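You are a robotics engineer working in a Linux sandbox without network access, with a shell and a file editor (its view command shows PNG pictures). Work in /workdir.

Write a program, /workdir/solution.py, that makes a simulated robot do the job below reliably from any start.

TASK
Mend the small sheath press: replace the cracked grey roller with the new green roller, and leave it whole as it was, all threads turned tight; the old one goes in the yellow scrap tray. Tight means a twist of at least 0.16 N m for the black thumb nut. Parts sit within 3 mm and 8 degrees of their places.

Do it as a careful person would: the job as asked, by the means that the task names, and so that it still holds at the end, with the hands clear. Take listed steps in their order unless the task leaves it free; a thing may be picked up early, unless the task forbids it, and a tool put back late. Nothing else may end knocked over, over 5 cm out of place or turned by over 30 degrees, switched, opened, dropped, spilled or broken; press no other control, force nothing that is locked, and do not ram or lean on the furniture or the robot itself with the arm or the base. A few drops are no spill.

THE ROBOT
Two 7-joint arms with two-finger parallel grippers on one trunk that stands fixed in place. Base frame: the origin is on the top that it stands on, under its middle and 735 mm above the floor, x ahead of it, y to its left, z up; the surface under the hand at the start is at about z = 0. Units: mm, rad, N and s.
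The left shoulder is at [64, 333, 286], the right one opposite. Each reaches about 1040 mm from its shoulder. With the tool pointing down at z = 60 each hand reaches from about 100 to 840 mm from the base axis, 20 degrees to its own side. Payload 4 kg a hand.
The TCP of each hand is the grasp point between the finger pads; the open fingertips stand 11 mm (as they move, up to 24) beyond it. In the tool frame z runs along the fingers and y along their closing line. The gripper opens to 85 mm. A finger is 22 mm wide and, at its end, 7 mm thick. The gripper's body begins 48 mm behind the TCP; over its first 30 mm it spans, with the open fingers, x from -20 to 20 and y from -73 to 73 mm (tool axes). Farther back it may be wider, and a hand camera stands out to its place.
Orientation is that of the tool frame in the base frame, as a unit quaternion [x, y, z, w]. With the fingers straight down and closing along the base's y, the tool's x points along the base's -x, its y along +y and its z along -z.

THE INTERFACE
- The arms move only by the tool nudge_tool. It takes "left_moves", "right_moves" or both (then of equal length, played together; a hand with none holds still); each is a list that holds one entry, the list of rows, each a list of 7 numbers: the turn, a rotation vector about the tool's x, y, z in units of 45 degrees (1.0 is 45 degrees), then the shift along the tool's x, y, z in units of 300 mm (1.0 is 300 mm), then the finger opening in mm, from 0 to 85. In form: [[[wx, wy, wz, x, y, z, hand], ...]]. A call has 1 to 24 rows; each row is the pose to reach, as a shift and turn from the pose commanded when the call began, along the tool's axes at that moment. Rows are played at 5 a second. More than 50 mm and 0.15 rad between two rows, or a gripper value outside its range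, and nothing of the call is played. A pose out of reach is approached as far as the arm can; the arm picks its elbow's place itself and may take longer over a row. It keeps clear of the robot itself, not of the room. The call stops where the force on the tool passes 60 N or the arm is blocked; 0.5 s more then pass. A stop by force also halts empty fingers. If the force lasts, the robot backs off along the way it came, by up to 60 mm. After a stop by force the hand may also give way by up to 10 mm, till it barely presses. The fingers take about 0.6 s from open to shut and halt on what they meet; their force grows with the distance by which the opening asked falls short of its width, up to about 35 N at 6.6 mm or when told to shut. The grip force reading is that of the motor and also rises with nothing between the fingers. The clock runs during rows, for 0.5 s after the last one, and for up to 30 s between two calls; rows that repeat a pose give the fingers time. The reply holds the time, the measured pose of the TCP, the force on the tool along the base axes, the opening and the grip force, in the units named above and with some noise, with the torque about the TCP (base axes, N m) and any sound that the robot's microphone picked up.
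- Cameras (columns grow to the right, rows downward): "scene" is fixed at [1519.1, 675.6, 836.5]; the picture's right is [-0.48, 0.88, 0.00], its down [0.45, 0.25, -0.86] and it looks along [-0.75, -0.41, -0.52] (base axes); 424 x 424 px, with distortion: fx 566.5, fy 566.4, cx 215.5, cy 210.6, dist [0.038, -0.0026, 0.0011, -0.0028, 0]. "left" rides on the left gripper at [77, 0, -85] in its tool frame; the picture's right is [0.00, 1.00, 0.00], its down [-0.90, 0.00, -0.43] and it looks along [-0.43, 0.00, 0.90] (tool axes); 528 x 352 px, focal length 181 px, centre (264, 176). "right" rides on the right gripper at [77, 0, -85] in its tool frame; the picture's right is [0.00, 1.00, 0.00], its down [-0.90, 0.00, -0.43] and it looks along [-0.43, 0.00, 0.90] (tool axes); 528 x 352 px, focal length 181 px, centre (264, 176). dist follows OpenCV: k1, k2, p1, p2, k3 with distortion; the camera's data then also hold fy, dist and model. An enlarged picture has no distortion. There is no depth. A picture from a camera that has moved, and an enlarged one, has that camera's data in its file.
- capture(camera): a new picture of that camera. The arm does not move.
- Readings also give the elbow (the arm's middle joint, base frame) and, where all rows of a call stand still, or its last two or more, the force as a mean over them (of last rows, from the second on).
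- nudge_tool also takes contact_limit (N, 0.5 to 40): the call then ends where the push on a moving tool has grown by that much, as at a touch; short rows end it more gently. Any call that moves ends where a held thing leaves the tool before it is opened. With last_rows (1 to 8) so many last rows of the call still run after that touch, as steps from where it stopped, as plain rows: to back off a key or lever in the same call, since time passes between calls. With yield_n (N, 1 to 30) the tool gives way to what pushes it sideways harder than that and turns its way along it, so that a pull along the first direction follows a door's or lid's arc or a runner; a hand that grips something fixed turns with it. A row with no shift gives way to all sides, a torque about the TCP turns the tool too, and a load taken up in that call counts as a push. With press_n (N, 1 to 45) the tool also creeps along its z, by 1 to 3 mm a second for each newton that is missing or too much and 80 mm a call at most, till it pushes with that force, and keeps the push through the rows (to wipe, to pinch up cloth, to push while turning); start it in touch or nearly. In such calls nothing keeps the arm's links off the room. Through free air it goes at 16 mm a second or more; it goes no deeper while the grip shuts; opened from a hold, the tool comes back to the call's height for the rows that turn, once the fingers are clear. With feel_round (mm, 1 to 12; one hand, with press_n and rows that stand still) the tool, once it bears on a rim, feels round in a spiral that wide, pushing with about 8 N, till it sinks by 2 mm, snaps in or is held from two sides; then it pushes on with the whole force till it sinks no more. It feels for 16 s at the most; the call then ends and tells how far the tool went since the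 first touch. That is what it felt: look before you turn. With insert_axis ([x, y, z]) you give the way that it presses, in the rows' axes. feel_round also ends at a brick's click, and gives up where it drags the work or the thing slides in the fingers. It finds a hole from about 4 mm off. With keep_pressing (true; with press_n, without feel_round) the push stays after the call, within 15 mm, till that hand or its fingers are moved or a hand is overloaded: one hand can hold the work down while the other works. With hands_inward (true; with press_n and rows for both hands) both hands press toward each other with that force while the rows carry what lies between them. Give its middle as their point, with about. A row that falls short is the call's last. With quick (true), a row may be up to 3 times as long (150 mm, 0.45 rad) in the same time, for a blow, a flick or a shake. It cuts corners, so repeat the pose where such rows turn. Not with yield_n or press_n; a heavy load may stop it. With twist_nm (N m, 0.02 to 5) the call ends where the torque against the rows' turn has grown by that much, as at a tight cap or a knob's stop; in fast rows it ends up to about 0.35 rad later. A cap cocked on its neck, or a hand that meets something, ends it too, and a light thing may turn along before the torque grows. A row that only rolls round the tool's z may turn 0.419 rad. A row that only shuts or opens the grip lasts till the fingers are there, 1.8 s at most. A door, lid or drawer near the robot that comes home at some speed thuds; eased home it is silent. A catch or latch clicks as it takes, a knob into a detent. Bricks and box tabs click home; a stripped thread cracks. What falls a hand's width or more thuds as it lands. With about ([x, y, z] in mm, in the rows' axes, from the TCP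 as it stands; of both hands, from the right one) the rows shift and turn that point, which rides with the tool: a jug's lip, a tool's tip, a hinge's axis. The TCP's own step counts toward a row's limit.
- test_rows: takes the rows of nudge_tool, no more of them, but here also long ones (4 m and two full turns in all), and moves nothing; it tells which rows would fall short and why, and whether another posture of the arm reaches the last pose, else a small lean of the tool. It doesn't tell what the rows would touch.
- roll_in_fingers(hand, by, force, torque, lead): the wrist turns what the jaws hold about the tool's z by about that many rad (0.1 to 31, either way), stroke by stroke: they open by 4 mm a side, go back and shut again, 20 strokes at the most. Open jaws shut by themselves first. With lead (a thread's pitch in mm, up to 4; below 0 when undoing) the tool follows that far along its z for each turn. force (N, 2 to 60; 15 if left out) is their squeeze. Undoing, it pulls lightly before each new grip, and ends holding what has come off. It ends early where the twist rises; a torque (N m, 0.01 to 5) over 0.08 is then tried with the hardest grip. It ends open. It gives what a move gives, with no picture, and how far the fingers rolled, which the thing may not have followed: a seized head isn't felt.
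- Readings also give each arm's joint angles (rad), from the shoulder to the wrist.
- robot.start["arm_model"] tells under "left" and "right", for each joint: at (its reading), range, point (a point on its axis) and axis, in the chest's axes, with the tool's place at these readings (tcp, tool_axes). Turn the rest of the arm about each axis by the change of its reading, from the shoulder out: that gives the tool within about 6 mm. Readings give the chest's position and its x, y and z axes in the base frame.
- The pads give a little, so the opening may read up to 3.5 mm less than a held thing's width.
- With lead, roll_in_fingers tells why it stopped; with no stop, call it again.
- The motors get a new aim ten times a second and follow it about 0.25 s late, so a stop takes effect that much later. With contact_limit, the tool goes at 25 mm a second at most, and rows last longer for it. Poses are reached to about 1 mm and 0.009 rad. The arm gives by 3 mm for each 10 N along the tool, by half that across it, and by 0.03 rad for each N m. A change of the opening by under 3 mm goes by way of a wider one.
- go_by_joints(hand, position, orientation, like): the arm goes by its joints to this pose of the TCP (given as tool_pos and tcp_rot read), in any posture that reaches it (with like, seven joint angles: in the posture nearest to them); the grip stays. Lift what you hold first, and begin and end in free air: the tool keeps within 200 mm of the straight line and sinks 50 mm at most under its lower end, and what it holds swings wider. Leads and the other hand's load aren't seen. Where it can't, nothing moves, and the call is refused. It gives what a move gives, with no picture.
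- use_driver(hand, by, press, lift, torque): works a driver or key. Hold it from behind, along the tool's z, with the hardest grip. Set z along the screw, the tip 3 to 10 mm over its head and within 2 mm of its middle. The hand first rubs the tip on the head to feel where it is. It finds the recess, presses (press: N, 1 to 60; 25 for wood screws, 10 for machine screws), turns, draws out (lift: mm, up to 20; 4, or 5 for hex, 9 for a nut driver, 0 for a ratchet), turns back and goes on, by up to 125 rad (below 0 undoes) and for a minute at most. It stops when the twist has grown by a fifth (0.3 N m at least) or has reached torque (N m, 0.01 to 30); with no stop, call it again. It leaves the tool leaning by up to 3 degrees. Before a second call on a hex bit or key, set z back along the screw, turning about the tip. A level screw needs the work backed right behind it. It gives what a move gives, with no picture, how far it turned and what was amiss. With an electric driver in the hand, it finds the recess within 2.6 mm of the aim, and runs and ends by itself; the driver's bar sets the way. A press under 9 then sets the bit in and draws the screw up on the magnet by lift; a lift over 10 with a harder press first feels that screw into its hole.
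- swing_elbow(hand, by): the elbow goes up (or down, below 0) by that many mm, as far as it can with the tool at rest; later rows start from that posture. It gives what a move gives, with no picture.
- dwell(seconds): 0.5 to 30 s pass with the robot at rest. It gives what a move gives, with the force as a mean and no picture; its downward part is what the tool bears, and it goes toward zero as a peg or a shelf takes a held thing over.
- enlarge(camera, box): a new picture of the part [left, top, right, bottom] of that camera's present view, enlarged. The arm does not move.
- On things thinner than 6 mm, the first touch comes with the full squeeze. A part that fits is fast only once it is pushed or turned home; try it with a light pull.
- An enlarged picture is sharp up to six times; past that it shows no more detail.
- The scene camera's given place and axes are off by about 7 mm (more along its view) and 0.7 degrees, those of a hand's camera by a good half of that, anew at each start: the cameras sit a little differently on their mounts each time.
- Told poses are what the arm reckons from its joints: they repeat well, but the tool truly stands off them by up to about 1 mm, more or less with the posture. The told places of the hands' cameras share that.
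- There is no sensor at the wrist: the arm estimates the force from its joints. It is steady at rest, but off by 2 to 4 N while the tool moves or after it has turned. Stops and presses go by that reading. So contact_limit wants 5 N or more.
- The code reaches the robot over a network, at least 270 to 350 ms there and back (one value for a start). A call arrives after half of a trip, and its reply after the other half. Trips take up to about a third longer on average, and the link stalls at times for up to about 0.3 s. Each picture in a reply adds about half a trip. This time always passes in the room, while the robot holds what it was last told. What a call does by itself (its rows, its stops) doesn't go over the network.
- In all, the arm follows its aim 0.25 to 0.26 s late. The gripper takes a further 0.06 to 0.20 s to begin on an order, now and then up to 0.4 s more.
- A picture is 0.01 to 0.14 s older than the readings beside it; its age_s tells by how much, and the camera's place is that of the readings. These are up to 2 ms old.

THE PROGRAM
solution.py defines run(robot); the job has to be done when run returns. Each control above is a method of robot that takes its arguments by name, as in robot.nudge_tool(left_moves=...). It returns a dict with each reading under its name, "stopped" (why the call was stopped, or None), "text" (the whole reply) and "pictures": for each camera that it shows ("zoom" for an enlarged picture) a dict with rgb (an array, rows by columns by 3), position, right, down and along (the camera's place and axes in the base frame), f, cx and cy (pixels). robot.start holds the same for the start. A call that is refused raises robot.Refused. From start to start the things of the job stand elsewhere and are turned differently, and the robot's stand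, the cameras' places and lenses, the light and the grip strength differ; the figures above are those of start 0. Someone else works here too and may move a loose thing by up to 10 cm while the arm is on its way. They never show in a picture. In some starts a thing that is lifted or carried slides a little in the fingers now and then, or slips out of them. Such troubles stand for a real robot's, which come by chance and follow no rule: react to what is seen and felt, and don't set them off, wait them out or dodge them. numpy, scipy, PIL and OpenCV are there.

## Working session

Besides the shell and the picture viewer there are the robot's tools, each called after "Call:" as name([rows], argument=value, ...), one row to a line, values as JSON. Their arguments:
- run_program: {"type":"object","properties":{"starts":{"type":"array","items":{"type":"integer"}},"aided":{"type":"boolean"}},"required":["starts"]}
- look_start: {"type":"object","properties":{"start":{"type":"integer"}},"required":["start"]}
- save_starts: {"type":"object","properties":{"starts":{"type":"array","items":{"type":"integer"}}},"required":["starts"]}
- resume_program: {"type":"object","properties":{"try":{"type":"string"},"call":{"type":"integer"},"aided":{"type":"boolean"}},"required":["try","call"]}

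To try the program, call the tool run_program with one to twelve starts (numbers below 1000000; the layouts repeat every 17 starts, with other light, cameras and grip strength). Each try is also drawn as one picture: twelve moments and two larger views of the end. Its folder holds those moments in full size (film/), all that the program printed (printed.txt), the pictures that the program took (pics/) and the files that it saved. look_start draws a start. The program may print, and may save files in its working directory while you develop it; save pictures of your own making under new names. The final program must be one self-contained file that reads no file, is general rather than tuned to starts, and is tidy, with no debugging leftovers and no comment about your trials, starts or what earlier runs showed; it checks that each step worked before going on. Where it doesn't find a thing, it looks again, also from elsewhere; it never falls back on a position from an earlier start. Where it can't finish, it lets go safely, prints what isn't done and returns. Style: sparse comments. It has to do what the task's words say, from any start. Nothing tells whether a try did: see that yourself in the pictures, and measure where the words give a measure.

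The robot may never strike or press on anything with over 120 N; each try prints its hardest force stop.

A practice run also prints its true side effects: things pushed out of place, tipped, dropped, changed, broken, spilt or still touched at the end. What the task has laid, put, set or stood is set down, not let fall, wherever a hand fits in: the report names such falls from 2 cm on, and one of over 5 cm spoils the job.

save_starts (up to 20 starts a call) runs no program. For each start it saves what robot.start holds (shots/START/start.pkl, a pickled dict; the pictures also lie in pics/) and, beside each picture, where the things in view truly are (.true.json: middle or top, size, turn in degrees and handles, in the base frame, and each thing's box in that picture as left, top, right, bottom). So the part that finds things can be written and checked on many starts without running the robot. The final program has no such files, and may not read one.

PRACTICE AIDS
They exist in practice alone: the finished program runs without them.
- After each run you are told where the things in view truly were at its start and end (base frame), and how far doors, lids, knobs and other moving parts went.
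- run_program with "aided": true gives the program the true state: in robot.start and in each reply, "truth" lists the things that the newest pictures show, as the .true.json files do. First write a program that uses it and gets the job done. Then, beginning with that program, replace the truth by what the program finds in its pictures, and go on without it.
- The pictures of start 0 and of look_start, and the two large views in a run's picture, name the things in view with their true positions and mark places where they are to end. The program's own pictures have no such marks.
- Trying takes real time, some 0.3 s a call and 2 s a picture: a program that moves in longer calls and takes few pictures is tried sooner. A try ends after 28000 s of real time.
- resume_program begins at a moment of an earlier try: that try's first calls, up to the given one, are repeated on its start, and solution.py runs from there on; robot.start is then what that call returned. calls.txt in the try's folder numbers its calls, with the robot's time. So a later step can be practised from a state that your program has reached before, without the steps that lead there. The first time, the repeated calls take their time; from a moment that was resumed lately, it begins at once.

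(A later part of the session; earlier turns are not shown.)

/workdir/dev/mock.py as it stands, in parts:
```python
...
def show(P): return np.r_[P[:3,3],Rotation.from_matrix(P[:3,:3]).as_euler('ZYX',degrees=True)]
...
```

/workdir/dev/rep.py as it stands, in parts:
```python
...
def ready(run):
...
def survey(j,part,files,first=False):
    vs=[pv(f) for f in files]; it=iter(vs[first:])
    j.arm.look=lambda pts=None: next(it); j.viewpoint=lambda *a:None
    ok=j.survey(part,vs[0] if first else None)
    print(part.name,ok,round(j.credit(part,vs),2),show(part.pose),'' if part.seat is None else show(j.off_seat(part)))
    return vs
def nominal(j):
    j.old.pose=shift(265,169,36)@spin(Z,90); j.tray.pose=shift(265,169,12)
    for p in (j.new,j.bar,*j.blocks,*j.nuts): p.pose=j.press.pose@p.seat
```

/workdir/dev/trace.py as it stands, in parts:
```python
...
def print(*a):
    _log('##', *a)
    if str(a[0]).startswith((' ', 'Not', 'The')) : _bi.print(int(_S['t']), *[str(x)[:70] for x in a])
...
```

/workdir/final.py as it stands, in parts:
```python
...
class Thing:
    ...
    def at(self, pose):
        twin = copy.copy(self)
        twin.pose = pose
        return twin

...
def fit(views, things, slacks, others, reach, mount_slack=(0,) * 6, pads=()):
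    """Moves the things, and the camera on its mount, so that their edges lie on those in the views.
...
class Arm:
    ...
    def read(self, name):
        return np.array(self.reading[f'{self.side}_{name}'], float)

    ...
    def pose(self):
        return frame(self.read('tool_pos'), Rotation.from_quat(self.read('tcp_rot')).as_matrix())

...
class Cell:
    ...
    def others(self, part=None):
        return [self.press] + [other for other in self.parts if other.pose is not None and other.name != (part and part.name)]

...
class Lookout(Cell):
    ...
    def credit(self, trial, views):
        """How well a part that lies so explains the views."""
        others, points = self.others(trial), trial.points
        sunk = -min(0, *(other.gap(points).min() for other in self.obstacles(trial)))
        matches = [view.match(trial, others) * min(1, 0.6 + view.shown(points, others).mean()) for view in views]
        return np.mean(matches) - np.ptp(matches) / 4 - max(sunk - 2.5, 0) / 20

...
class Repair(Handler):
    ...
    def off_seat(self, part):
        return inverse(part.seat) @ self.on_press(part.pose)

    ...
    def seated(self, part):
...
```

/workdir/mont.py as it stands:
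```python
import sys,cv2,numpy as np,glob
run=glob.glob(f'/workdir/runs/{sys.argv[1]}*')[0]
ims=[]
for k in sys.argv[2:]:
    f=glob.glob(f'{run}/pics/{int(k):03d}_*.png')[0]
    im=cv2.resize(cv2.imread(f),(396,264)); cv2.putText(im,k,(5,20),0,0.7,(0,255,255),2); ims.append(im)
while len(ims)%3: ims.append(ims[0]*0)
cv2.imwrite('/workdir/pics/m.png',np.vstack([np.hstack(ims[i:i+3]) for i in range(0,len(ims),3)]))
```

View /workdir/pics/ends036.png

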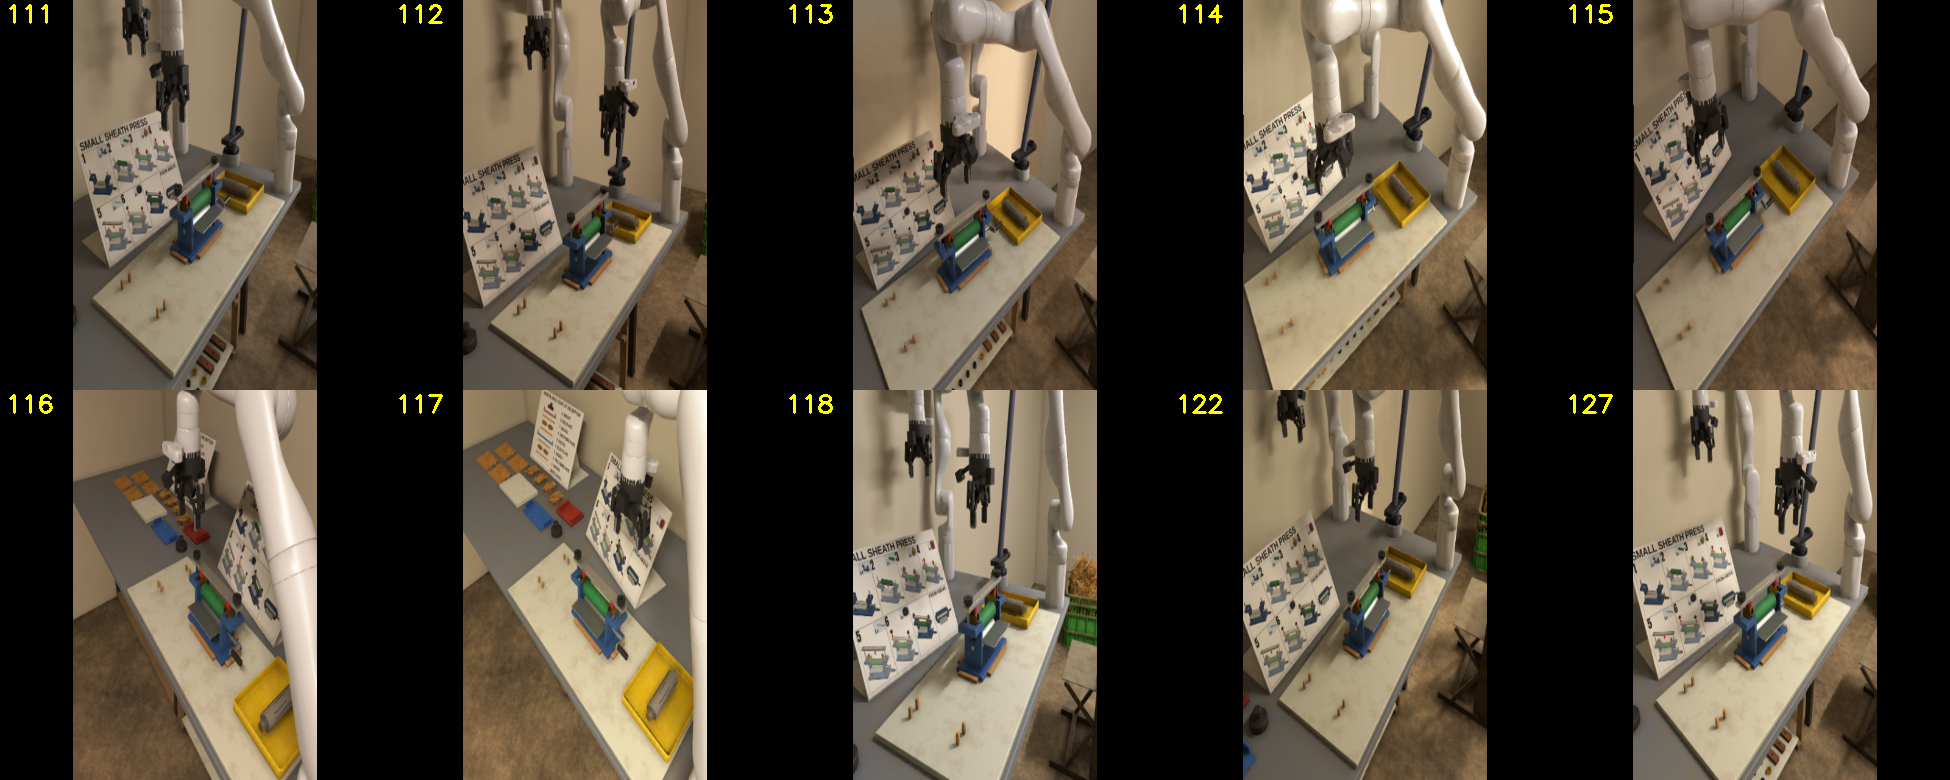

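View /workdir/pics/m.png

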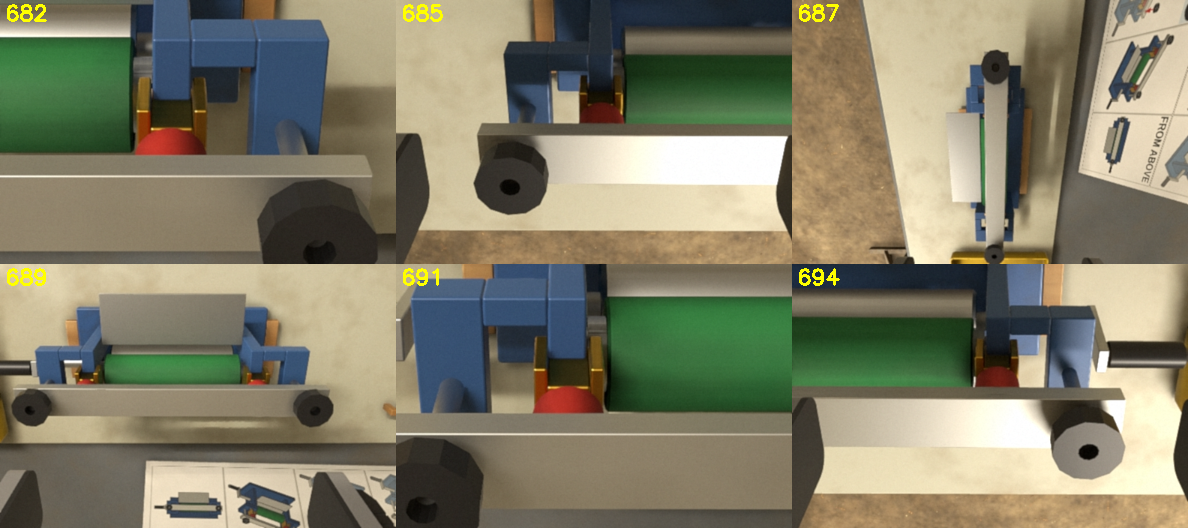

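```bash
cd /workdir && cat src/e_arm.py && sed -n 95,211p src/c_models.py
```

```text
POSTURE = [0.5, 0.3, 0.5, 1.3, -0.2, 1.5, 0]


class Trouble(Exception):
    """A step has not worked."""


def between(start, end, roll, step):
    """Poses from start to end, for a last joint that begins at roll and is to end near the middle of its range."""
    change = start[:3, :3].T @ end[:3, :3]
    axis = np.cross(Z, change[:, 2])
    swing = unit(axis) * np.arctan2(norm(axis), change[2, 2])
    rest = turn(-swing) @ change
    twist = np.arctan2(rest[1, 0], rest[0, 0])
    if abs(twist) > 0.6:
        twist = (twist + roll + np.pi) % (2 * np.pi) - np.pi - roll
    way = end[:3, 3] - start[:3, 3]
    count = int(max(norm(way) / step, np.hypot(twist, norm(swing)) / 0.135)) + 1
    return [frame(start[:3, 3] + way * k, start[:3, :3] @ turn(swing * k) @ turn(Z * twist * k))
            for k in np.arange(1, count + 1) / count]


class Arm:
    def __init__(self, robot, side, reading):
        self.robot, self.side = robot, side
        self.take_up(reading)
        self.opening = min(self.width, 85)
        model = robot.start['arm_model'][side]
        shoulder, elbow, wrist = np.array(model['point'])[[1, 3, 5]]
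        self.shoulder = reading['chest position'] + shoulder @ np.array(reading['chest axes'])
        self.links = norm(elbow - shoulder), norm(wrist - elbow), norm(model['tcp'] - wrist)

    def read(self, name):
        return np.array(self.reading[f'{self.side}_{name}'], float)

    @property
    def pose(self):
        return frame(self.read('tool_pos'), Rotation.from_quat(self.read('tcp_rot')).as_matrix())

    @property
    def width(self):
        return float(self.read('grip_width'))

    def take_up(self, reading):
        """Goes on from a pose that the robot chose."""
        self.reading = reading
        self.aim, self.readings = self.pose, 1

    def strain(self, poses):
        """A cost for poses near the arm's limits, with the elbow up. It is infinite beyond them."""
        upper, fore, tool = self.links
        along = poses[..., :3, 2]
        stretch = poses[..., :3, 3] - tool * along - self.shoulder
        length, out = norm(stretch), unit(stretch)
        slope = np.arccos(np.clip((fore ** 2 + length ** 2 - upper ** 2) / (2 * fore * length), -1, 1))[..., None]
        bend = angle(out * np.cos(slope) + unit(out * out[..., 2:] - Z) * np.sin(slope), along)
        spare = upper + fore - length
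        cost = np.maximum(35 - spare, 0) / 8 + np.maximum(20 - bend, 0) / 10 + np.maximum(bend - 98, 0) / 5
        return np.where((length > 247) & (spare > 13) & (bend < 110), cost, np.inf)

    def reaches(self, poses):
        return np.isfinite(self.strain(np.asarray(poses))).all()

    def path(self, start, end, step):
        return between(start, end, self.read('joint angles')[6], step)

    def play(self, poses, **options):
        """Runs through the poses, and tells why it stopped short if it did."""
        for first in range(0, len(poses), 22):
            part = poses[first:first + 22]
            changes = [inverse(self.aim) @ pose for pose in part]
            rows = [[*turn_vector(change[:3, :3]) / (np.pi / 4), *change[:3, 3] / 300, self.opening] for change in changes]
            self.reading = self.robot.nudge_tool(**{f'{self.side}_moves': [np.array(rows).tolist()]}, **options)
            stop = self.reading['stopped'] or 'out of reach' in self.reading['text'] and 'out of reach'
            if stop and "row's line" in stop:
                line = [pose for pair in zip([self.aim, *part], part) for pose in self.path(*pair, 0.2)]
                self.aim = min(line, key=lambda pose: norm(pose[:3, 3] - self.read('tool_pos')))
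            elif stop:
                self.take_up(self.reading)
            else:
                self.aim = part[-1]
            if stop:
                return stop
        return None

    def sweep(self, poses):
        """Plays poses in free air, where the readings also tell what pose is being commanded."""
        stop = self.play(poses)
        if not stop:
            self.readings += 1
            error = inverse(self.aim) @ self.pose
            self.aim = self.aim @ frame(error[:3, 3] / self.readings, turn(turn_vector(error[:3, :3]) / self.readings))
        return stop

    def move(self, pose, step=40):
        stop = self.sweep(self.path(self.aim, pose, step))
        if stop:
            raise Trouble(f'a move was stopped ({stop})')

    def home_in(self, pose):
        """Comes down to the pose in short steps, each of which makes up for the error of the last."""
        for height in (12, 8, 4, 0):
            self.move(raised(pose, height), 5)
            self.take_up(self.reading)

    def go_by_joints(self, pose):
        orientation = Rotation.from_matrix(pose[:3, :3]).as_quat().tolist()
        self.take_up(self.robot.go_by_joints(hand=self.side, position=pose[:3, 3].tolist(), orientation=orientation, like=POSTURE))

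    def raise_elbow(self):
        if abs(self.read('joint angles')[2]) > 0.9:
            self.take_up(self.robot.swing_elbow(hand=self.side, by=300))

    def probe(self, pose, force, step=4):
        """Moves gently, and tells whether something was met."""
        return bool(self.play(self.path(self.aim, pose, step), contact_limit=force))

    def grip(self, opening):
        self.opening = opening
        self.play([self.aim])

    def roll(self, **settings):
        self.take_up(self.robot.roll_in_fingers(hand=self.side, **settings))
        stop = self.reading['stopped'] or ''
        self.opening = 0 if 'still held' in stop else self.width
        return stop

    def look(self, points=None):
        """A view enlarged on the points, or of all that the camera shows."""
        size, middle = PICTURE, PICTURE / 2
        if points is not None:
            local = apply(inverse(self.pose @ LENS @ View.mount), points)
            pixels = (middle + FOCAL * local[:, :2] / np.maximum(local[:, 2:], 1)).clip(0, PICTURE)
            size = PICTURE * np.clip((np.ptp(pixels, axis=0) / PICTURE).max(), 1 / 6, 1)
            middle = ((pixels.min(0) + pixels.max(0)) / 2).clip(size / 2, PICTURE - size / 2)
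        box = np.r_[middle - size / 2, middle + size / 2].round().astype(int).tolist()
        return View(self.robot.enlarge(camera=self.side, box=box)['pictures']['zoom'], self.width)

                @ shift(aside, 0, self.depth + shallow) @ DOWN)

    def suits_fitting(self, grasps):
        return (lean_of(grasps) < self.fitting_lean) & (abs(grasps[..., 1, 1]) > 0.9)

    def twins(self):
        """The changes of its frame that leave it looking the same."""
        return [np.eye(4), spin(Z, 180)]

    def guises(self):
        return [self.at(self.pose)]

    def usual_poses(self):
        """Poses on the press that are always worth trying."""
        return []

    def level_poses(self):
        """The ways in which it may lie on level ground."""
        return [spin(Z, yaw) @ rest for rest in self.rests for yaw in range(0, 180, self.turn_step)]

    def attitudes(self, slanted=0):
        """Its level poses and so many slanted ones for each, all round its present middle."""
        centred = frame(-self.at(np.eye(4)).middle)
        slants = [np.zeros(3)] + [None] * slanted
        return [frame(self.middle, turn(CHANCE.normal(0, 0.35, 3) if slant is None else slant) @ pose[:3, :3]) @ centred
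                for pose in self.level_poses() for slant in slants]

    def way_in(self):
        """Its poses on the way to its seat, each with the height above it at which it counts as stuck."""
        return [(shift(z=self.mouth - self.seat[2, 3] + 5), 0), (shift(z=-1.5), 5.5)]


class Nut(Part):
    shapes = [Rod(2, 14.65, (-3, 8), 'black', bore=4), Rod(2, 9, (-8, -3), 'black', bore=4)]
    width, contact, depth, mouth = 29.5, 2.5, 16, STUD_TOP + 8
    topples = [spin(Y, tip) for tip in (0, 90, -90, 180)]
    pitch, thread_start = 1.25, 177.6
    threaded, tight = True, False

    def twins(self):
        return [spin(Z, yaw) for yaw in range(0, 360, 10)]

    def way_in(self):
        return [super().way_in()[0], (shift(z=self.thread_start - self.seat[2, 3] - 2), 6)]


class Spring(Part):
    shapes = [Rod(2, 11.2, about(10), 'red', bore=5, bevel=1)]
    width, contact, depth, mouth = 21.6, 0, 17, 158.3
    topples, leans = Nut.topples[:3], range(-90, 91, 5)

    def twins(self):
        return [spin(X, flip) @ spin(Z, yaw) for flip in (0, 180) for yaw in range(0, 360, 10)]


class Bar(Part):
    shapes = [Box(about(132), about(13), about(4.9), 'steel')] + [Rod(2, 5.2, about(4.9), at=(x, 0, 0)) for x in about(STUD_X)]
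    width, contact, depth, mouth = 26, 2.8, 18, STUD_TOP + 5
    slack, turn_step = (3, 3, 1, 2, 0.5, 2), 3
    leans, alongs, asides, shallows = range(-40, 41, 10), range(-80, 41, 20), [0], (0, 2)
    offset = 22  # This brings one of its holes under the camera.


class Block(Part):
    bare = (
        [Box(x, about(15.75), (5.15, 25.9), 'brass') for x in sides(7.1, 10.5)]
        + [Box(about(7.1), about(10.1), (0, 25.9), 'brass'), Rod(2, 3.5, (25.9, 42.3), 'brass')]
    )
    shapes = sprung = bare + [Rod(2, 11.3, (25.9, 46), 'red', sharp=False)]
    width, thickness, contact, depth, mouth = 31.8, 21.2, 20.2, 18, FRAME_TOP
    slack, turn_step = (3, 3, 1, 4, 4, 5), 15
    topples = Spring.topples + [spin(X, 90), spin(X, -90)]
    leans, asides, shallows, crosswise = range(-150, 151, 5), (-4, 0, 4), (-6, -3, 0, 3), (0, 90)
    spring_seat, sag = shift(z=36), 0

    def __init__(self, name, seat, spot):
        super().__init__(f'{name} block', seat, spot)
        self.spring = Spring(f'{name} spring', seat @ self.spring_seat, spot)
        self.out = np.sign(seat[0, 3])

    def guises(self):
        guises = [self.at(self.pose), self.at(self.pose)]
        guises[0].shapes, guises[1].shapes = self.sprung, self.bare
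        return guises

    def usual_poses(self):
        """It stands on its seat, or is tipped outward with its foot on the roller's shoulder."""
        return [self.seat, self.seat @ shift(-2 * self.out, 0, 2) @ spin(Y, 13 * self.out)]

    def way_in(self):
        """It comes down leaning, hooks its lower flange round the post, and so gets its foot past the roller's shoulder."""
        lean = turn_about(5 * Z, -self.out * np.radians(8) * Y)
        steps = ((-1.5, 17, 0), (-1.5, 4.5, 4.5), (1.5, 4, 3), (1, 1.5, 1.7))
        return [(shift(x * self.out, 0, z) @ lean, stuck) for x, z, stuck in steps] + [(shift(0.5 * self.out, 0, -1), 5)]


class Roller(Part):
    width, contact, depth, mouth = 40, 0, 14, FRAME_TOP + 10
    slack, turn_step, fitting_lean = (3, 3, 2, 0, 3, 3), 5, 32
    leans, alongs, asides, shallows = range(-45, 46, 5), range(-45, 46, 15), [0], (0, 3, 5)

    def __init__(self, colour, *places):
        self.shapes = [Rod(0, 19.9, about(66), colour, bevel=1.5), Rod(0, 13, about(71.2)), Rod(0, 9.9, about(83.5))]
        super().__init__(f'{colour} roller', *places)

    def twins(self):
        return [twin @ spin(X, roll) for twin in super().twins() for roll in range(-45, 46, 3)]


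class Tray(Part):
    shapes = (
        [Box(about(92), about(107), (0, 4), 'yellow', sharp=False)]
        + [Box(x, about(110), (0, 30), 'yellow') for x in sides(92, 95)]
        + [Box(about(95), y, (0, 30), 'yellow') for y in sides(107, 110)]
    )
    slack, turn_step, floor = (3, 3, 1, 1.5, 1.5, 5), 4, 4
    leans = asides = shallows = [0]
```

```bash
cd /workdir && cat seq.py dev/rep.py && grep -n "roll_in" runs/036_start127/calls.txt && grep -n "roll_in" runs/036_start114/calls.txt && tail -2 runs/036_start114/calls.txt
```

```text
import sys,glob,json,numpy as np
d=glob.glob(f'/workdir/runs/{sys.argv[1]}*')[0]; t0,t1=map(float,sys.argv[2:4])
P=iter(sorted((int(f.split('/')[-1].split('_')[0]),f) for f in glob.glob(d+'/pics/*_zoom.json')))
out=[]
for l in open(d+'/calls.txt'):
    k,t,_,n=l.split()[:4]
    if n=='enlarge':
        i,f=next(P); p=json.load(open(f))
        r=np.array(p['along'])+np.array(p['right'])*(264-p['cx'])/p['f']+np.array(p['down'])*(176-p['cy'])/p['f']
        h=np.array(p['position'])+r*(150-p['position'][2])/r[2]
        s=f'[{i} c{k} {float(t):.0f}s x{h[0]:.0f} y{h[1]:.0f} f{p["f"]:.0f}]'
    else: s={'nudge_tool':'.','roll_in_fingers':' ROLL '}.get(n,n)
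    if t0<=float(t)<=t1: out.append(s)
print(''.join(out))
exec(open('/workdir/dev/off.py').read())
import json
ST=pickle.load(open(sorted(glob.glob('/workdir/shots/*/start.pkl'))[0],'rb'))
def pics(run):
    d=glob.glob(f'/workdir/runs/{run}*')[0]
    return sorted((int(f.split('/')[-1].split('_')[0]),f) for f in glob.glob(d+'/pics/*_zoom.png'))
def pv(f,w=85):
    p=json.load(open(f[:-3]+'json')); p['rgb']=cv2.imread(f)[...,::-1]; v=View(p,w); v.file=f; return v
def ready(run):
    P=pics(run); it=iter(P)
    class R: start=ST
    j=Repair(R); j.arm=a=Arm(R,'left',ST); j.W=85
    def grip(o): j.W=o
    a.grip=grip; a.look=lambda pts=None: pv(next(it)[1],j.W); j.travel=lambda *a,**k:None
    Arm.width=property(lambda s:j.W)
    pads=j.calibrate_on_pads(); assert j.find_press(); j.measure_press([*j.nuts,j.bar,*j.blocks,j.old],pads)
    print('press',show(j.press.pose),'mount',show(View.mount))
    return j,dict(P)
def survey(j,part,files,first=False):
    vs=[pv(f) for f in files]; it=iter(vs[first:])
    j.arm.look=lambda pts=None: next(it); j.viewpoint=lambda *a:None
    ok=j.survey(part,vs[0] if first else None)
    print(part.name,ok,round(j.credit(part,vs),2),show(part.pose),'' if part.seat is None else show(j.off_seat(part)))
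    return vs
def nominal(j):
    j.old.pose=shift(265,169,36)@spin(Z,90); j.tray.pose=shift(265,169,12)
    for p in (j.new,j.bar,*j.blocks,*j.nuts): p.pose=j.press.pose@p.seat
38:38 155.2 s roll_in_fingers
41:41 223.9 s roll_in_fingers
44:44 290.9 s roll_in_fingers
63:63 389.1 s roll_in_fingers
65:65 470.9 s roll_in_fingers
67:67 534.0 s roll_in_fingers
345:345 1027.4 s roll_in_fingers
348:348 1083.8 s roll_in_fingers
351:351 1161.6 s roll_in_fingers
373:373 1271.6 s roll_in_fingers
376:376 1340.7 s roll_in_fingers
400:400 1406.7 s roll_in_fingers
413:413 1457.1 s roll_in_fingers
487:487 1732.0 s roll_in_fingers
490:490 1800.9 s roll_in_fingers
493:493 1868.0 s roll_in_fingers
512:512 1966.0 s roll_in_fingers
514:514 2047.5 s roll_in_fingers
516:516 2111.3 s roll_in_fingers
619:619 2334.5 s roll_in_fingers
621:621 2386.5 s roll_in_fingers
623:623 2454.8 s roll_in_fingers
646:646 2572.5 s roll_in_fingers
648:648 2636.0 s roll_in_fingers
680:680 2759.1 s roll_in_fingers
682:682 2809.6 s roll_in_fingers
704:704 2920.2 s roll_in_fingers
707:707 2989.1 s roll_in_fingers
732:732 3061.6 s roll_in_fingers
745:745 3110.3 s roll_in_fingers
42:42 161.4 s roll_in_fingers
45:45 230.3 s roll_in_fingers
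48:48 297.7 s roll_in_fingers
67:67 397.4 s roll_in_fingers
69:69 479.0 s roll_in_fingers
71:71 542.5 s roll_in_fingers
340:340 1072.5 s roll_in_fingers
342:342 1125.6 s roll_in_fingers
344:344 1178.2 s roll_in_fingers
388:388 1341.3 s roll_in_fingers
391:391 1411.1 s roll_in_fingers
416:416 1481.2 s roll_in_fingers
429:429 1533.2 s roll_in_fingers
642 2020.0 s enlarge
643 2022.0 s nudge_tool
```

```bash
cd /workdir && python3 seq.py 036_start127 1580 1735; sed -n 1,96p src/f_cell.py; sed -n 60,96p src/c_models.py
```

```text
.[496 c459 1585s x659 y182 f1078].........[506 c469 1602s x660 y181 f658]..[509 c472 1608s x665 y185 f1078].[511 c474 1620s x630 y188 f306].[513 c476 1624s x602 y173 f508]..[516 c479 1640s x506 y183 f656]..[519 c482 1647s x510 y188 f1078].[521 c484 1658s x449 y183 f1078].. ROLL 


def hover(tool):
    return raised(tool @ shift(z=-35), 25)


class Cell:
    """The arm, what it knows of its work place, and how it gets about in it."""

    def __init__(self, robot):
        self.robot = robot
        self.arm = self.press = self.facing = None
        self.held = self.hold = self.girth = None
        self.unknown_things = []

    @property
    def parts(self):
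        raise NotImplementedError

    def on_press(self, pose):
        return inverse(self.press.pose) @ pose

    def on_board(self, x, y):
        return apply(self.press.pose, [x, y, 0])

    def over_press(self, part):
        x, y, z = apply(inverse(self.press.pose), part.points).T
        return ((abs(x) < 130) & (abs(y) < 32) & (z > 70)).any()

    def others(self, part=None):
        return [self.press] + [other for other in self.parts if other.pose is not None and other.name != (part and part.name)]

    def obstacles(self, part=None, wary=False):
        """The ground and all that stands on it. To be wary is to avoid also the places where something may be."""
        fixed = [GROUND, CHOCKS_AND_AXLE, PEGS, LEAFLET] + [CRANK_CIRCLE] * wary
        return [Thing(shapes, self.press.pose) for shapes in fixed] + self.others(part) + self.unknown_things * wary

    def awkward(self, tools):
        """A cost for leaning the tool, for turning the wrist far and for straining the arm."""
        yaw = angle(tools[..., :3, 0] * [1, 1, 0], self.facing[:, 0])
        return lean_of(tools) / 8 + yaw / 100 + np.where(yaw > 140, np.inf, 0) + self.arm.strain(tools)

    def free(self, tool, margin):
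        if not self.arm.reaches(tool):
            return False
        moving = [hand(round(max(self.arm.width, self.arm.opening))).at(tool)]
        if self.held:
            moving.append(self.held.at(tool @ self.hold))
        return all(thing.clear_of(self.obstacles(self.held, wary=margin > 4), margin) for thing in moving)

    def lifted(self, tool, height):
        """The pose raised to this height, and moved towards or from the shoulder as far as eases the arm."""
        tool = raised(tool, max(height - self.on_press(tool)[2, 3], 0))
        inward = unit((self.arm.shoulder - tool[:3, 3]) * [1, 1, 0])
        ways = np.arange(-120, 250, 5)
        poses = np.array([frame(inward * way) @ tool for way in ways])
        return poses[np.argmin(self.arm.strain(poses) + abs(ways) / 12)]

    def route(self, goal, lowest):
        """A way up, across and down, as low as is clear of everything."""
        arm = self.arm
        heights = [height for height in (0, 105, 140, 180, 210, 240, 270, 320) if height >= lowest]
        for (margin, least), height in itertools.product(((12, 2), (5, -2)), heights):
            start, end = self.lifted(arm.aim, height), self.lifted(goal, height)
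            if not height:
                start, end = arm.aim, goal
            if (all(self.free(pose, margin) for pose in [start] + arm.path(start, end, 15))
                    and all(self.free(pose, least) for pose in arm.path(arm.aim, start, 20) + arm.path(goal, end, 20))):
                legs = [leg for leg in ((arm.aim, start), (start, end), (end, goal)) if not np.allclose(*leg)]
                return [pose for leg in legs for pose in arm.path(*leg, 30 if self.held else 45)] or [goal]
        raise Trouble('there is no clear way')

    def travel(self, goal, lowest=105):
        self.arm.raise_elbow()
        for _ in range(3):
            far = norm((goal - self.arm.aim)[:2, 3]) > 30
            stop = self.arm.sweep(self.route(goal, lowest * far))
            self.check_grip()
            if not stop:
                return
            if norm(self.arm.read('ft_force')) > 15:
                break
        raise Trouble(f'a move was stopped ({stop})')

    def check_grip(self):
        part = self.held
        if part and self.arm.width < 4:
            part.pose, self.held = self.arm.pose @ self.hold, None
            self.lose(part)
            raise Trouble(f'the {part.name} has slipped out')
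        if part and abs(self.arm.width - self.girth) > 5:
            self.girth = self.arm.width
            raise Trouble(f'the {part.name} has turned in the fingers')

    def lose(self, part):
        part.pose, part.sure, part.hint = None, False, self.on_press(part.pose)[:2, 3]


class Part(Thing):
    """A loose thing, which has its z up when it is upright.

    It is gripped along its y, where it is `width` wide, at the height `contact`, with the TCP `depth` short of that.
    On the way down to its seat it first meets the press with its origin at the height `mouth`."""

    width = thickness = contact = depth = offset = 0
    fitting_lean, turn_step = 12, 20
    slack = (3, 3, 1, 1.5, 1.5, 0)
    topples = [np.eye(4)]
    leans, alongs, asides, shallows, crosswise = range(-180, 180, 5), [0], range(-6, 7, 3), (-3, 0, 3), [0]

    def __init__(self, name, seat=None, spot=None, hint=(0, 0)):
        self.name, self.seat, self.spot = name, seat, spot
        self.pose, self.sure, self.hint, self.tries = None, False, hint, 0
        self.rests = [raised(pose, -self.at(pose).points[:, 2].min()) for pose in self.topples]
        choices = np.array(list(itertools.product(self.leans, self.alongs, self.asides, self.shallows, self.crosswise)))
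        self.grasps = np.array([self.grasp(*choice) for choice in choices])
        self.widths = np.where(choices[:, 4], self.thickness, self.width)
        self.regrasps = np.full(len(choices), 4)
        for rest in reversed(self.rests):
            tools = rest @ self.grasps
            self.regrasps[(lean_of(tools) < MOST_LEAN) & (lowest_of_hand(tools, self.width) > 0.5)] = 1 + self.quarter_turns(rest)
        self.regrasps[self.suits_fitting(self.grasps)] = 0
        self.costs = 10 * self.regrasps + abs(choices) @ [1 / 20, 1 / 14, 1 / 4, 1 / 3, 0]

    @staticmethod
    def quarter_turns(rest):
        return round(angle(rest[:3, 2], Z) / 90)

    def grasp(self, lean=0, along=0, aside=0, shallow=0, crosswise=0):
        """A pose of the tool in its frame."""
        return (shift(self.offset + along, 0, self.contact) @ spin(Z, crosswise) @ spin(Y, lean)
                @ shift(aside, 0, self.depth + shallow) @ DOWN)
```

```bash
cd /workdir && python3 mont.py 036_start127 506 509 511 513 516 519 && cat > /tmp/r127.py <<'E'
exec(open('/workdir/dev/rep.py').read())
j,P=ready('036_start127'); nominal(j)
survey(j,j.blocks[1],[P[506],P[509]]); print('sag',j.blocks[1].sag)
for k in range(4):
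    j.bar.pose=j.press.pose@j.bar.seat
    vs=survey(j,j.bar,[P[511],P[513]]); print(j.seated(j.bar))
print('credit at seat',j.credit(j.bar.at(j.press.pose@j.bar.seat),vs))
t=j.bar.at(j.press.pose@j.bar.seat); fit(vs,[t],[(1.5,1.5,1,4,2,2)],j.others(j.bar),2); print(show(j.off_seat(t)), j.credit(t,vs))
survey(j,j.blocks[0],[P[516],P[519]]); print('sag',j.blocks[0].sag)
E
python3 /tmp/r127.py
```

```text
press [579.49 178.49  10.71   0.    -0.    -0.  ] mount [-0.94 -0.5   4.68 -0.29  0.26  0.32]
far block True 0.76 [658.08 178.02 116.78  -0.    -0.32  -0.54] [ 0.59 -0.47  0.27 -0.01 -0.32 -0.54]
sag 0.6233858881719527
top bar True 0.78 [ 578.53  179.96  170.28 -179.92   -0.32   -6.1 ] [  -0.95    1.47    2.57 -179.92   -0.32   -6.1 ]
False
top bar True 0.78 [578.55 179.95 170.28   0.08   0.32   6.09] [-0.94  1.46  2.56  0.08  0.32  6.09]
False
top bar True 0.78 [578.55 179.95 170.28   0.08   0.32   6.09] [-0.94  1.46  2.56  0.08  0.32  6.09]
False
top bar True 0.78 [578.55 179.95 170.28   0.08   0.32   6.09] [-0.94  1.46  2.56  0.08  0.32  6.09]
False
credit at seat 0.6275387011880074
[ 0.69  0.09 -0.72  0.14  0.11 -3.45] 0.7598968875635602
near block True 0.76 [502.27 182.89 116.18   0.4   -0.2    6.52] [ 0.78  4.41 -0.33  0.4  -0.2   6.52]
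sag 1.0811442667392441
```

View /workdir/pics/m.png

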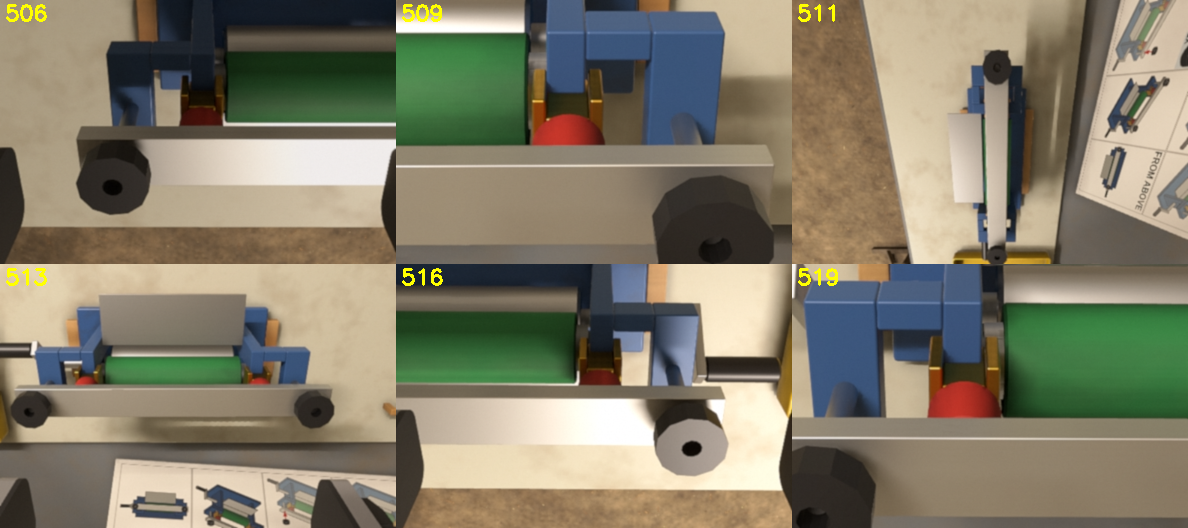

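```bash
cd /workdir && for r in 122 113 114; do echo $r; t=$(grep roll_in runs/036_start$r/calls.txt | tail -1 | awk '{print $2}'); python3 seq.py 036_start$r $t 9999; done
```

```text
122
 ROLL .....[470 c435 1494s x696 y185 f1026].[472 c437 1498s x703 y200 f786].[474 c439 1502s x464 y185 f1084].[476 c441 1506s x467 y202 f748].[478 c443 1512s x703 y173 f786].[480 c445 1517s x702 y199 f782].[482 c447 1522s x633 y183 f310].[484 c449 1526s x584 y184 f522].[487 c451 1530s x506 y174 f684]..[490 c454 1537s x512 y190 f1078].[492 c456 1547s x667 y191 f1084]..[495 c459 1554s x660 y175 f692]..[498 c462 1562s x596 y208 f649]..[501 c465 1569s x585 y156 f663].[503 c467 1575s x319 y183 f385].[505 c469 1579s x268 y100 f377].[507 c471 1594s x305 y179 f593].[509 c473 1598s x266 y104 f436]..[512 c476 1609s x505 y178 f1078]..........[524 c487 1630s x504 y173 f663]..[527 c490 1638s x511 y192 f1078].[529 c492 1649s x633 y184 f307].[531 c494 1653s x604 y176 f508]..[534 c497 1669s x660 y175 f677]..[537 c500 1676s x667 y191 f1084]..[540 c503 1684s x667 y191 f1078]..[543 c506 1691s x660 y174 f692].[546 c508 1696s x664 y177 f1078].........[556 c518 1711s x666 y193 f1078]..[559 c521 1718s x659 y174 f670].[561 c523 1723s x633 y184 f307].[563 c525 1727s x605 y176 f513]..[566 c528 1741s x505 y175 f677]..[569 c531 1749s x512 y191 f1084].[571 c533 1754s x664 y177 f1084].........[581 c543 1769s x666 y193 f1084]..[584 c546 1776s x659 y175 f670].[586 c548 1781s x633 y185 f309].[588 c550 1785s x603 y177 f509].[591 c552 1795s x512 y191 f1084]..[594 c555 1802s x505 y176 f682].[596 c557 1806s x665 y178 f1078].........[606 c567 1822s x659 y174 f670]..[609 c570 1829s x667 y192 f1084].[611 c572 1834s x632 y185 f310].[613 c574 1838s x603 y176 f513]..[616 c577 1853s x504 y175 f677]..[619 c580 1860s x512 y191 f1078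].[621 c582 1867s x506 y214 f927].........[631 c592 1883s x511 y192 f1084]..[635 c595 1891s x504 y177 f670].[637 c597 1896s x634 y184 f309].[639 c599 1899s x603 y176 f513]..[642 c602 1913s x660 y175 f682]..[645 c605 1920s x667 y191 f1084].[647 c607 1924s x664 y177 f1078].........[657 c617 1940s x660 y176 f670]..[660 c620 1947s x667 y191 f1078].[662 c622 1952s x633 y184 f307].[664 c624 1956s x605 y178 f513].[666 c626 1965s x512 y192 f1078]..[669 c629 1972s x504 y176 f682].[671 c631 1983s x664 y178 f1078].........[682 c641 1998s x667 y193 f1078]..[685 c644 2005s x660 y175 f672].[687 c646 2010s x633 y183 f310].[689 c648 2014s x605 y177 f513].[691 c650 2023s x511 y191 f1078]..[694 c653 2030s x505 y176 f677].
113
 ROLL .....[498 c459 1782s x691 y181 f984].[500 c461 1786s x697 y212 f767].[502 c463 1789s x452 y197 f964].[504 c465 1795s x482 y154 f1078].[506 c467 1799s x690 y181 f979].[508 c469 1803s x698 y213 f767].[510 c471 1806s x595 y195 f468].[512 c473 1811s x611 y167 f509]..[515 c476 1826s x499 y187 f663]..[519 c479 1833s x517 y182 f1078]..[522 c482 1842s x655 y188 f663]..[525 c485 1849s x674 y183 f1078].[527 c487 1852s x601 y200 f640]..[530 c490 1860s x582 y165 f663].[532 c492 1866s x315 y188 f388].[534 c494 1869s x268 y114 f374].[536 c496 1881s x301 y182 f593].[538 c498 1885s x264 y117 f432].[540 c500 1890s x656 y174 f1084].........[550 c510 1908s x673 y185 f1078]..[553 c513 1915s x654 y189 f654].[555 c515 1921s x613 y176 f436].[557 c517 1926s x577 y199 f516]..[561 c520 1941s x516 y185 f1084]..[564 c523 1948s x499 y187 f677].[566 c525 1953s x502 y174 f1084].........[576 c535 1969s x518 y185 f1084]..[579 c538 1976s x499 y188 f656].[581 c540 1982s x611 y177 f436].[583 c542 1987s x577 y200 f516]..[586 c545 2000s x673 y184 f1078]..[589 c548 2007s x654 y187 f667].[591 c550 2012s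 x656 y175 f1078].........[601 c560 2028s x673 y185 f1078]..[604 c563 2035s x656 y189 f658].[606 c565 2041s x611 y177 f439].[609 c567 2046s x579 y199 f516].[611 c569 2050s x499 y188 f663]..[614 c572 2058s x517 y183 f1078].[616 c574 2062s x501 y174 f1084].........[626 c584 2078s x517 y184 f1078]..[629 c587 2085s x499 y188 f663].[631 c589 2091s x611 y178 f438].[633 c591 2096s x578 y200 f516]..[636 c594 2105s x673 y184 f1078]..[639 c597 2112s x655 y188 f663].[641 c599 2117s x656 y175 f1084].........[651 c609 2134s x674 y184 f1078]..[654 c612 2140s x655 y190 f658].[656 c614 2147s x611 y176 f439].[658 c616 2152s x578 y199 f517]..[662 c619 2161s x516 y183 f1078]..[665 c622 2168s x499 y188 f663].[667 c624 2173s x501 y174 f1078].........[677 c634 2189s x518 y185 f1084]..[680 c637 2196s x499 y189 f663].[682 c639 2202s x612 y177 f436].[684 c641 2207s x578 y199 f517]..[687 c644 2217s x674 y183 f1078]..[690 c647 2225s x655 y187 f667].[692 c649 2231s x657 y175 f1078].........[702 c659 2247s x673 y186 f1078]..[705 c662 2254s x654 y188 f663].[707 c664 2260s x610 y177 f438].[709 c666 2265s x578 y197 f516]..[713 c669 2280s x518 y183 f1084]..[716 c672 2287s x498 y187 f667].[718 c674 2292s x501 y174 f1084].........[728 c684 2308s x517 y184 f1078]..[731 c687 2315s x499 y188 f663].[733 c689 2321s x612 y177 f438].[735 c691 2327s x578 y198 f517].[737 c693 2331s x655 y187 f667]..[740 c696 2338s x672 y183 f1078].
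114
 ROLL .....[472 c435 1542s x691 y195 f927].[474 c437 1547s x709 y160 f1078].[476 c439 1553s x458 y195 f950].[478 c441 1558s x475 y163 f1084].[480 c443 1563s x694 y186 f1010].[482 c445 1567s x700 y205 f764].[484 c447 1573s x622 y196 f355].[487 c449 1578s x580 y191 f513].[489 c451 1583s x503 y181 f656]..[492 c454 1590s x511 y192 f1078].[494 c456 1593s x668 y192 f1078]..[497 c459 1600s x658 y182 f656].[499 c461 1604s x582 y159 f654]..[502 c464 1611s x596 y206 f640].[504 c466 1616s x317 y185 f379].[506 c468 1620s x267 y104 f371].[508 c470 1635s x301 y179 f584].[510 c472 1639s x264 y107 f430].[512 c474 1649s x506 y181 f1078].........[523 c484 1666s x501 y178 f667]..[526 c487 1673s x511 y190 f1078].[528 c489 1678s x631 y185 f306].[530 c491 1682s x580 y191 f513]..[533 c494 1692s x668 y192 f1084]..[536 c497 1699s x657 y182 f663].[538 c499 1710s x661 y181 f1078].........[548 c509 1727s x657 y179 f670]..[551 c512 1734s x667 y189 f1078].[553 c514 1739s x630 y185 f306].[555 c516 1743s x580 y191 f513].[557 c518 1748s x502 y179 f663]..[561 c521 1755s x513 y190 f1078].[563 c523 1760s x506 y180 f1078].........[573 c533 1777s x502 y178 f670]..[576 c536 1784s x511 y189 f1078].[578 c538 1788s x631 y187 f307].[580 c540 1792s x580 y191 f513].[582 c542 1797s x657 y181 f663]..[585 c545 1804s x668 y191 f1084].[587 c547 1815s x661 y180 f1078].........[597 c557 1831s x658 y180 f667]..[600 c560 1838s x667 y189 f1078].[602 c562 1842s x630 y186 f306].[605 c564 1846s x580 y190 f513].[607 c566 1851s x502 y180 f663]..[610 c569 1858s x511 y191 f1084].[612 c571 1863s x506 y181 f1078].........[622 c581 1880s x503 y179 f667]..[625 c584 1887s x511 y190 f1078].[627 c586 1897s x630 y184 f307].[629 c588 1901s x579 y191 f513]..[632 c591 1911s x667 y191 f1084]..[635 c594 1918s x657 y181 f663].[637 c596 1924s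 x660 y181 f1078].........[647 c606 1939s x657 y179 f672]..[651 c609 1947s x667 y189 f1078].[653 c611 1951s x630 y185 f307].[655 c613 1955s x579 y191 f513].[657 c615 1960s x501 y180 f667]..[660 c618 1968s x511 y191 f1084].[662 c620 1977s x507 y180 f1078].........[672 c630 1993s x502 y178 f667]..[675 c633 2000s x512 y189 f1078].[677 c635 2005s x631 y185 f307].[679 c637 2008s x579 y189 f513].[681 c639 2013s x658 y179 f663]..[684 c642 2020s x667 y190 f1084].
```

```bash
cd /workdir && cat > /tmp/rc.py <<'E'
import sys
exec(open('/workdir/dev/rep.py').read())
S={'122':'n487,490 f492,495 b482,484 |N n524,527 b529,531 f534,537 f540,543 |F f556,559 b561,563 n566,569 |F f581,584 b586,588 n591,594 |F f606,609 b611,613 n616,619 |N n631,635 b637,639 f642,645 |F f657,660 b662,664 n666,669 |F f682,685 b687,689 n691,694',
'113':'b510,512 n515,519 f522,525 |F f550,553 b555,557 n561,564 |N n576,579 b581,583 f586,589 |F f601,604 b606,609 n611,614 |N n626,629 b631,633 f636,639 |F f651,654 b656,658 n662,665 |N n677,680 b682,684 f687,690 |F f702,705 b707,709 n713,716 |N n728,731 b733,735 f737,740',
'114':'b484,487 n489,492 f494,497 |N n523,526 b528,530 f533,536 |F f548,551 b553,555 n557,561 |N n573,576 b578,580 f582,585 |F f597,600 b602,605 n607,610 |N n622,625 b627,629 f632,635 |F f647,651 b653,655 n657,660 |N n672,675 b677,679 f681,684'}
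r=sys.argv[1]
j,P=ready('036_start'+r); nominal(j)
import io,contextlib
for w in S[r].split():
    if w[0]=='|':
        print('push',w[1]); j.bar.pose=j.press.pose@j.bar.seat; continue
    part={'n':j.blocks[0],'f':j.blocks[1],'b':j.bar}[w[0]]
    with contextlib.redirect_stdout(io.StringIO()):
        vs=survey(j,part,[P[int(k)] for k in w[1:].split(',')])
    print('   ',part.name,round(j.credit(part,vs),2),show(j.off_seat(part)),'sag %.2f'%part.sag if w[0]!='b' else '',flush=True)
E
nproc; for r in 122 113 114; do OMP_NUM_THREADS=1 python3 /tmp/rc.py $r > /tmp/rc$r.txt 2>&1 & done; wait; tail -n 60 /tmp/rc1*.txt
```

```text
2
==> /tmp/rc113.txt <==
press [580.77 179.33  11.95   0.13   0.     0.  ] mount [-5.75 -2.79  1.97 -0.18 -0.1   0.58]
    top bar 0.63 [ 1.13 -0.29 -0.1   0.02  0.05  7.5 ] 
    near block 0.8 [ 0.36  3.02 -0.38 -0.27 -0.5   8.02] sag -2.54
    far block 0.85 [-0.3  -0.   -0.2  -0.72 -0.38  2.95] sag -2.69
push F
    far block 0.84 [-0.34  0.96 -0.11 -0.93 -0.46  3.75] sag -1.72
    top bar 0.77 [-0.28 -0.47 -1.28  0.01 -0.12  1.19] 
    near block 0.83 [ 0.37  0.05 -0.42  0.2  -0.13  2.63] sag -2.32
push N
    near block 0.81 [ 0.31 -0.07 -0.15 -0.23 -0.53  0.89] sag -1.42
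    top bar 0.78 [-0.43 -0.39 -1.41 -0.03 -0.15  1.08] 
    far block 0.85 [-0.35 -0.08  0.03 -0.76 -0.35  2.19] sag -2.32
push F
    far block 0.87 [-0.22  0.67 -0.28  0.39 -0.43  2.08] sag -0.94
    top bar 0.83 [-0.57 -0.03 -1.25 -0.28 -0.17  0.21] 
    near block 0.83 [ 0.24  0.18 -0.01 -0.08  0.03  2.02] sag -1.77
push N
    near block 0.81 [ 0.27  1.74 -0.64  0.45 -1.16  4.67] sag -1.27
    top bar 0.8 [-0.48 -0.41 -1.34 -0.01 -0.15  0.15] 
    far block 0.87 [-0.55 -0.09  0.21 -0.22 -0.13  2.15] sag -1.99
push F
    far block 0.82 [ 0.25  0.37  0.28 -0.08 -0.01  3.01] sag -1.71
    top bar 0.79 [ 0.42 -0.37 -1.16  0.01 -0.07  1.33] 
    near block 0.83 [ 1.07 -0.17 -0.29  0.14 -0.3   1.7 ] sag -2.19
push N
    near block 0.85 [ 0.44  0.58 -0.35  0.06 -0.72  2.37] sag -1.26
    top bar 0.79 [-0.48 -0.28 -1.06  0.04 -0.06  0.57] 
    far block 0.84 [-0.43 -0.4  -0.15  0.11 -0.31  1.2 ] sag -2.13
push F
    far block 0.85 [-0.12  0.94 -0.16 -0.73 -0.25  2.54] sag -1.06
    top bar 0.77 [-0.27 -0.43 -1.49 -0.04 -0.12  0.5 ] 
    near block 0.83 [ 0.49 -0.21 -0.31 -0.03 -0.52  1.49] sag -1.77
push N
    near block 0.8 [ 0.28  0.52 -0.28 -0.17 -1.08  1.49] sag -0.56
    top bar 0.79 [-0.42 -0.02 -1.07  0.15 -0.11  0.49] 
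    far block 0.88 [-0.42 -0.24 -0.05 -0.17 -0.33  1.96] sag -2.04

==> /tmp/rc114.txt <==
press [579.36 178.49  11.32   0.02  -0.    -0.  ] mount [-0.1   2.28  3.51  0.08 -0.47  0.3 ]
    top bar 0.86 [-1.3   0.91 -0.29 -0.11 -0.21 -4.73] 
    near block 0.79 [ 0.63  0.29  0.75 -0.4   0.49 -3.02] sag 3.22
    far block 0.79 [ 0.09  0.58  1.19 -0.82 -0.08 -2.48] sag 2.99
push N
    near block 0.78 [ 0.6   0.18  0.82 -0.78  0.74 -2.04] sag 2.40
    top bar 0.87 [ 0.22  1.05 -0.8  -0.12 -0.12 -3.87] 
    far block 0.78 [-0.08  0.79  0.86 -1.75 -0.35 -1.89] sag 2.68
push F
    far block 0.78 [ 0.19 -0.08  0.85 -0.98 -0.35 -1.76] sag 1.95
    top bar 0.86 [-0.08  0.83 -0.06 -0.1  -0.1  -3.16] 
    near block 0.79 [ 0.52  0.68  0.68 -0.64  0.48 -1.71] sag 2.69
push N
    near block 0.79 [ 0.17 -0.04  0.49  0.25  0.52 -0.72] sag 1.55
    top bar 0.86 [ 0.02  0.55  0.66 -0.09 -0.1  -3.51] 
    far block 0.78 [-0.31  0.83  0.75 -1.2  -0.02 -1.27] sag 2.44
push F
    far block 0.8 [ 0.12  0.19  0.84 -1.31 -0.17 -1.58] sag 1.94
    top bar 0.85 [-0.07  0.75  0.01 -0.01  0.07 -2.95] 
    near block 0.78 [ 0.65  0.41  0.84  0.1   0.44 -2.39] sag 2.26
push N
    near block 0.74 [-0.14  1.12 -0.39  0.11  0.84  1.21] sag 0.78
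    top bar 0.85 [-0.35  0.74 -0.26 -0.27 -0.32 -1.88] 
    far block 0.8 [-0.47  1.05  1.25 -0.72 -0.28 -0.5 ] sag 2.28
push F
    far block 0.79 [ 0.13  0.22  0.24 -1.28 -0.24 -0.09] sag 0.83
    top bar 0.85 [-1.04  1.14 -0.62 -0.08 -0.07 -2.18] 
    near block 0.76 [ 0.49 -0.68  0.01 -0.69  0.65 -3.03] sag 1.55
push N
    near block 0.78 [-0.5   0.01  1.03  0.06  0.97 -0.57] sag 1.15
    top bar 0.85 [-1.28  1.16 -0.56 -0.06 -0.   -1.93] 
    far block 0.83 [-0.48  0.34  0.38 -0.81 -0.26  0.53] sag 0.56

==> /tmp/rc122.txt <==
press [580.19 178.27  11.27  -0.1   -0.    -0.  ] mount [-1.94  2.07 -0.93 -0.37  0.11 -0.09]
    near block 0.8 [ 0.86  1.14 -0.68  0.34 -0.27  5.9 ] sag -3.18
    far block 0.8 [ 0.28  0.65  0.24  0.49 -0.01  4.26] sag -2.24
    top bar 0.83 [ 1.   -0.1  -2.69  0.02 -0.27  3.05] 
push N
    near block 0.78 [ 0.74  3.84 -0.04  0.52 -0.21  9.33] sag -2.34
    top bar 0.7 [ 0.03 -0.43 -0.41 -0.08 -0.1   0.22] 
    far block 0.79 [-0.01  4.09 -0.21 -0.45 -0.13 10.15] sag -2.87
    far block 0.82 [-0.06  0.58  0.22 -0.31 -0.53  3.92] sag -2.03
push F
    far block 0.79 [ 0.1   1.95  0.14 -1.13 -0.14  5.87] sag -2.21
    top bar 0.72 [ 0.82 -0.4  -0.16 -0.07 -0.06 -0.03] 
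    near block 0.81 [ 0.76  2.76  0.01  0.34 -0.12  7.45] sag -2.46
push F
    far block 0.8 [-0.01  1.34 -0.41 -0.59 -0.02  4.91] sag -2.03
    top bar 0.74 [ -0.93  -0.17   0.28 179.86  -0.23  -7.66] 
    near block 0.8 [ 0.69  2.54 -1.74 -0.56  0.    7.98] sag -2.12
push F
    far block 0.78 [ 0.07  2.83 -0.11 -0.08  0.25  7.73] sag -2.19
    top bar 0.73 [ 0.69 -0.14 -0.81 -0.21 -0.22 -0.99] 
    near block 0.79 [ 0.74  3.57 -0.12 -0.57 -0.07  8.47] sag -2.06
push N
    near block 0.78 [ 0.71  2.1   0.22  0.65 -0.02  4.08] sag -0.59
    top bar 0.72 [ 0.74 -0.05 -0.79  0.11  0.04 -1.35] 
    far block 0.81 [ 0.06  1.68 -0.   -0.41 -0.09  5.76] sag -2.38
push F
    far block 0.77 [-0.2   1.61 -0.19 -0.52 -0.14  5.18] sag -2.04
    top bar 0.75 [ 0.38 -0.64 -0.86 -0.14  0.2  -0.83] 
    near block 0.78 [ 0.68  1.96 -0.39 -0.02 -0.26  4.79] sag -1.00
push F
    far block 0.81 [-0.07  0.35 -0.13 -0.81 -0.28  3.27] sag -1.91
    top bar 0.74 [-0.85 -0.56 -0.49 -0.12 -0.1  -0.08] 
    near block 0.79 [ 0.63  0.28  0.03  0.29 -0.12  2.78] sag -1.55
```

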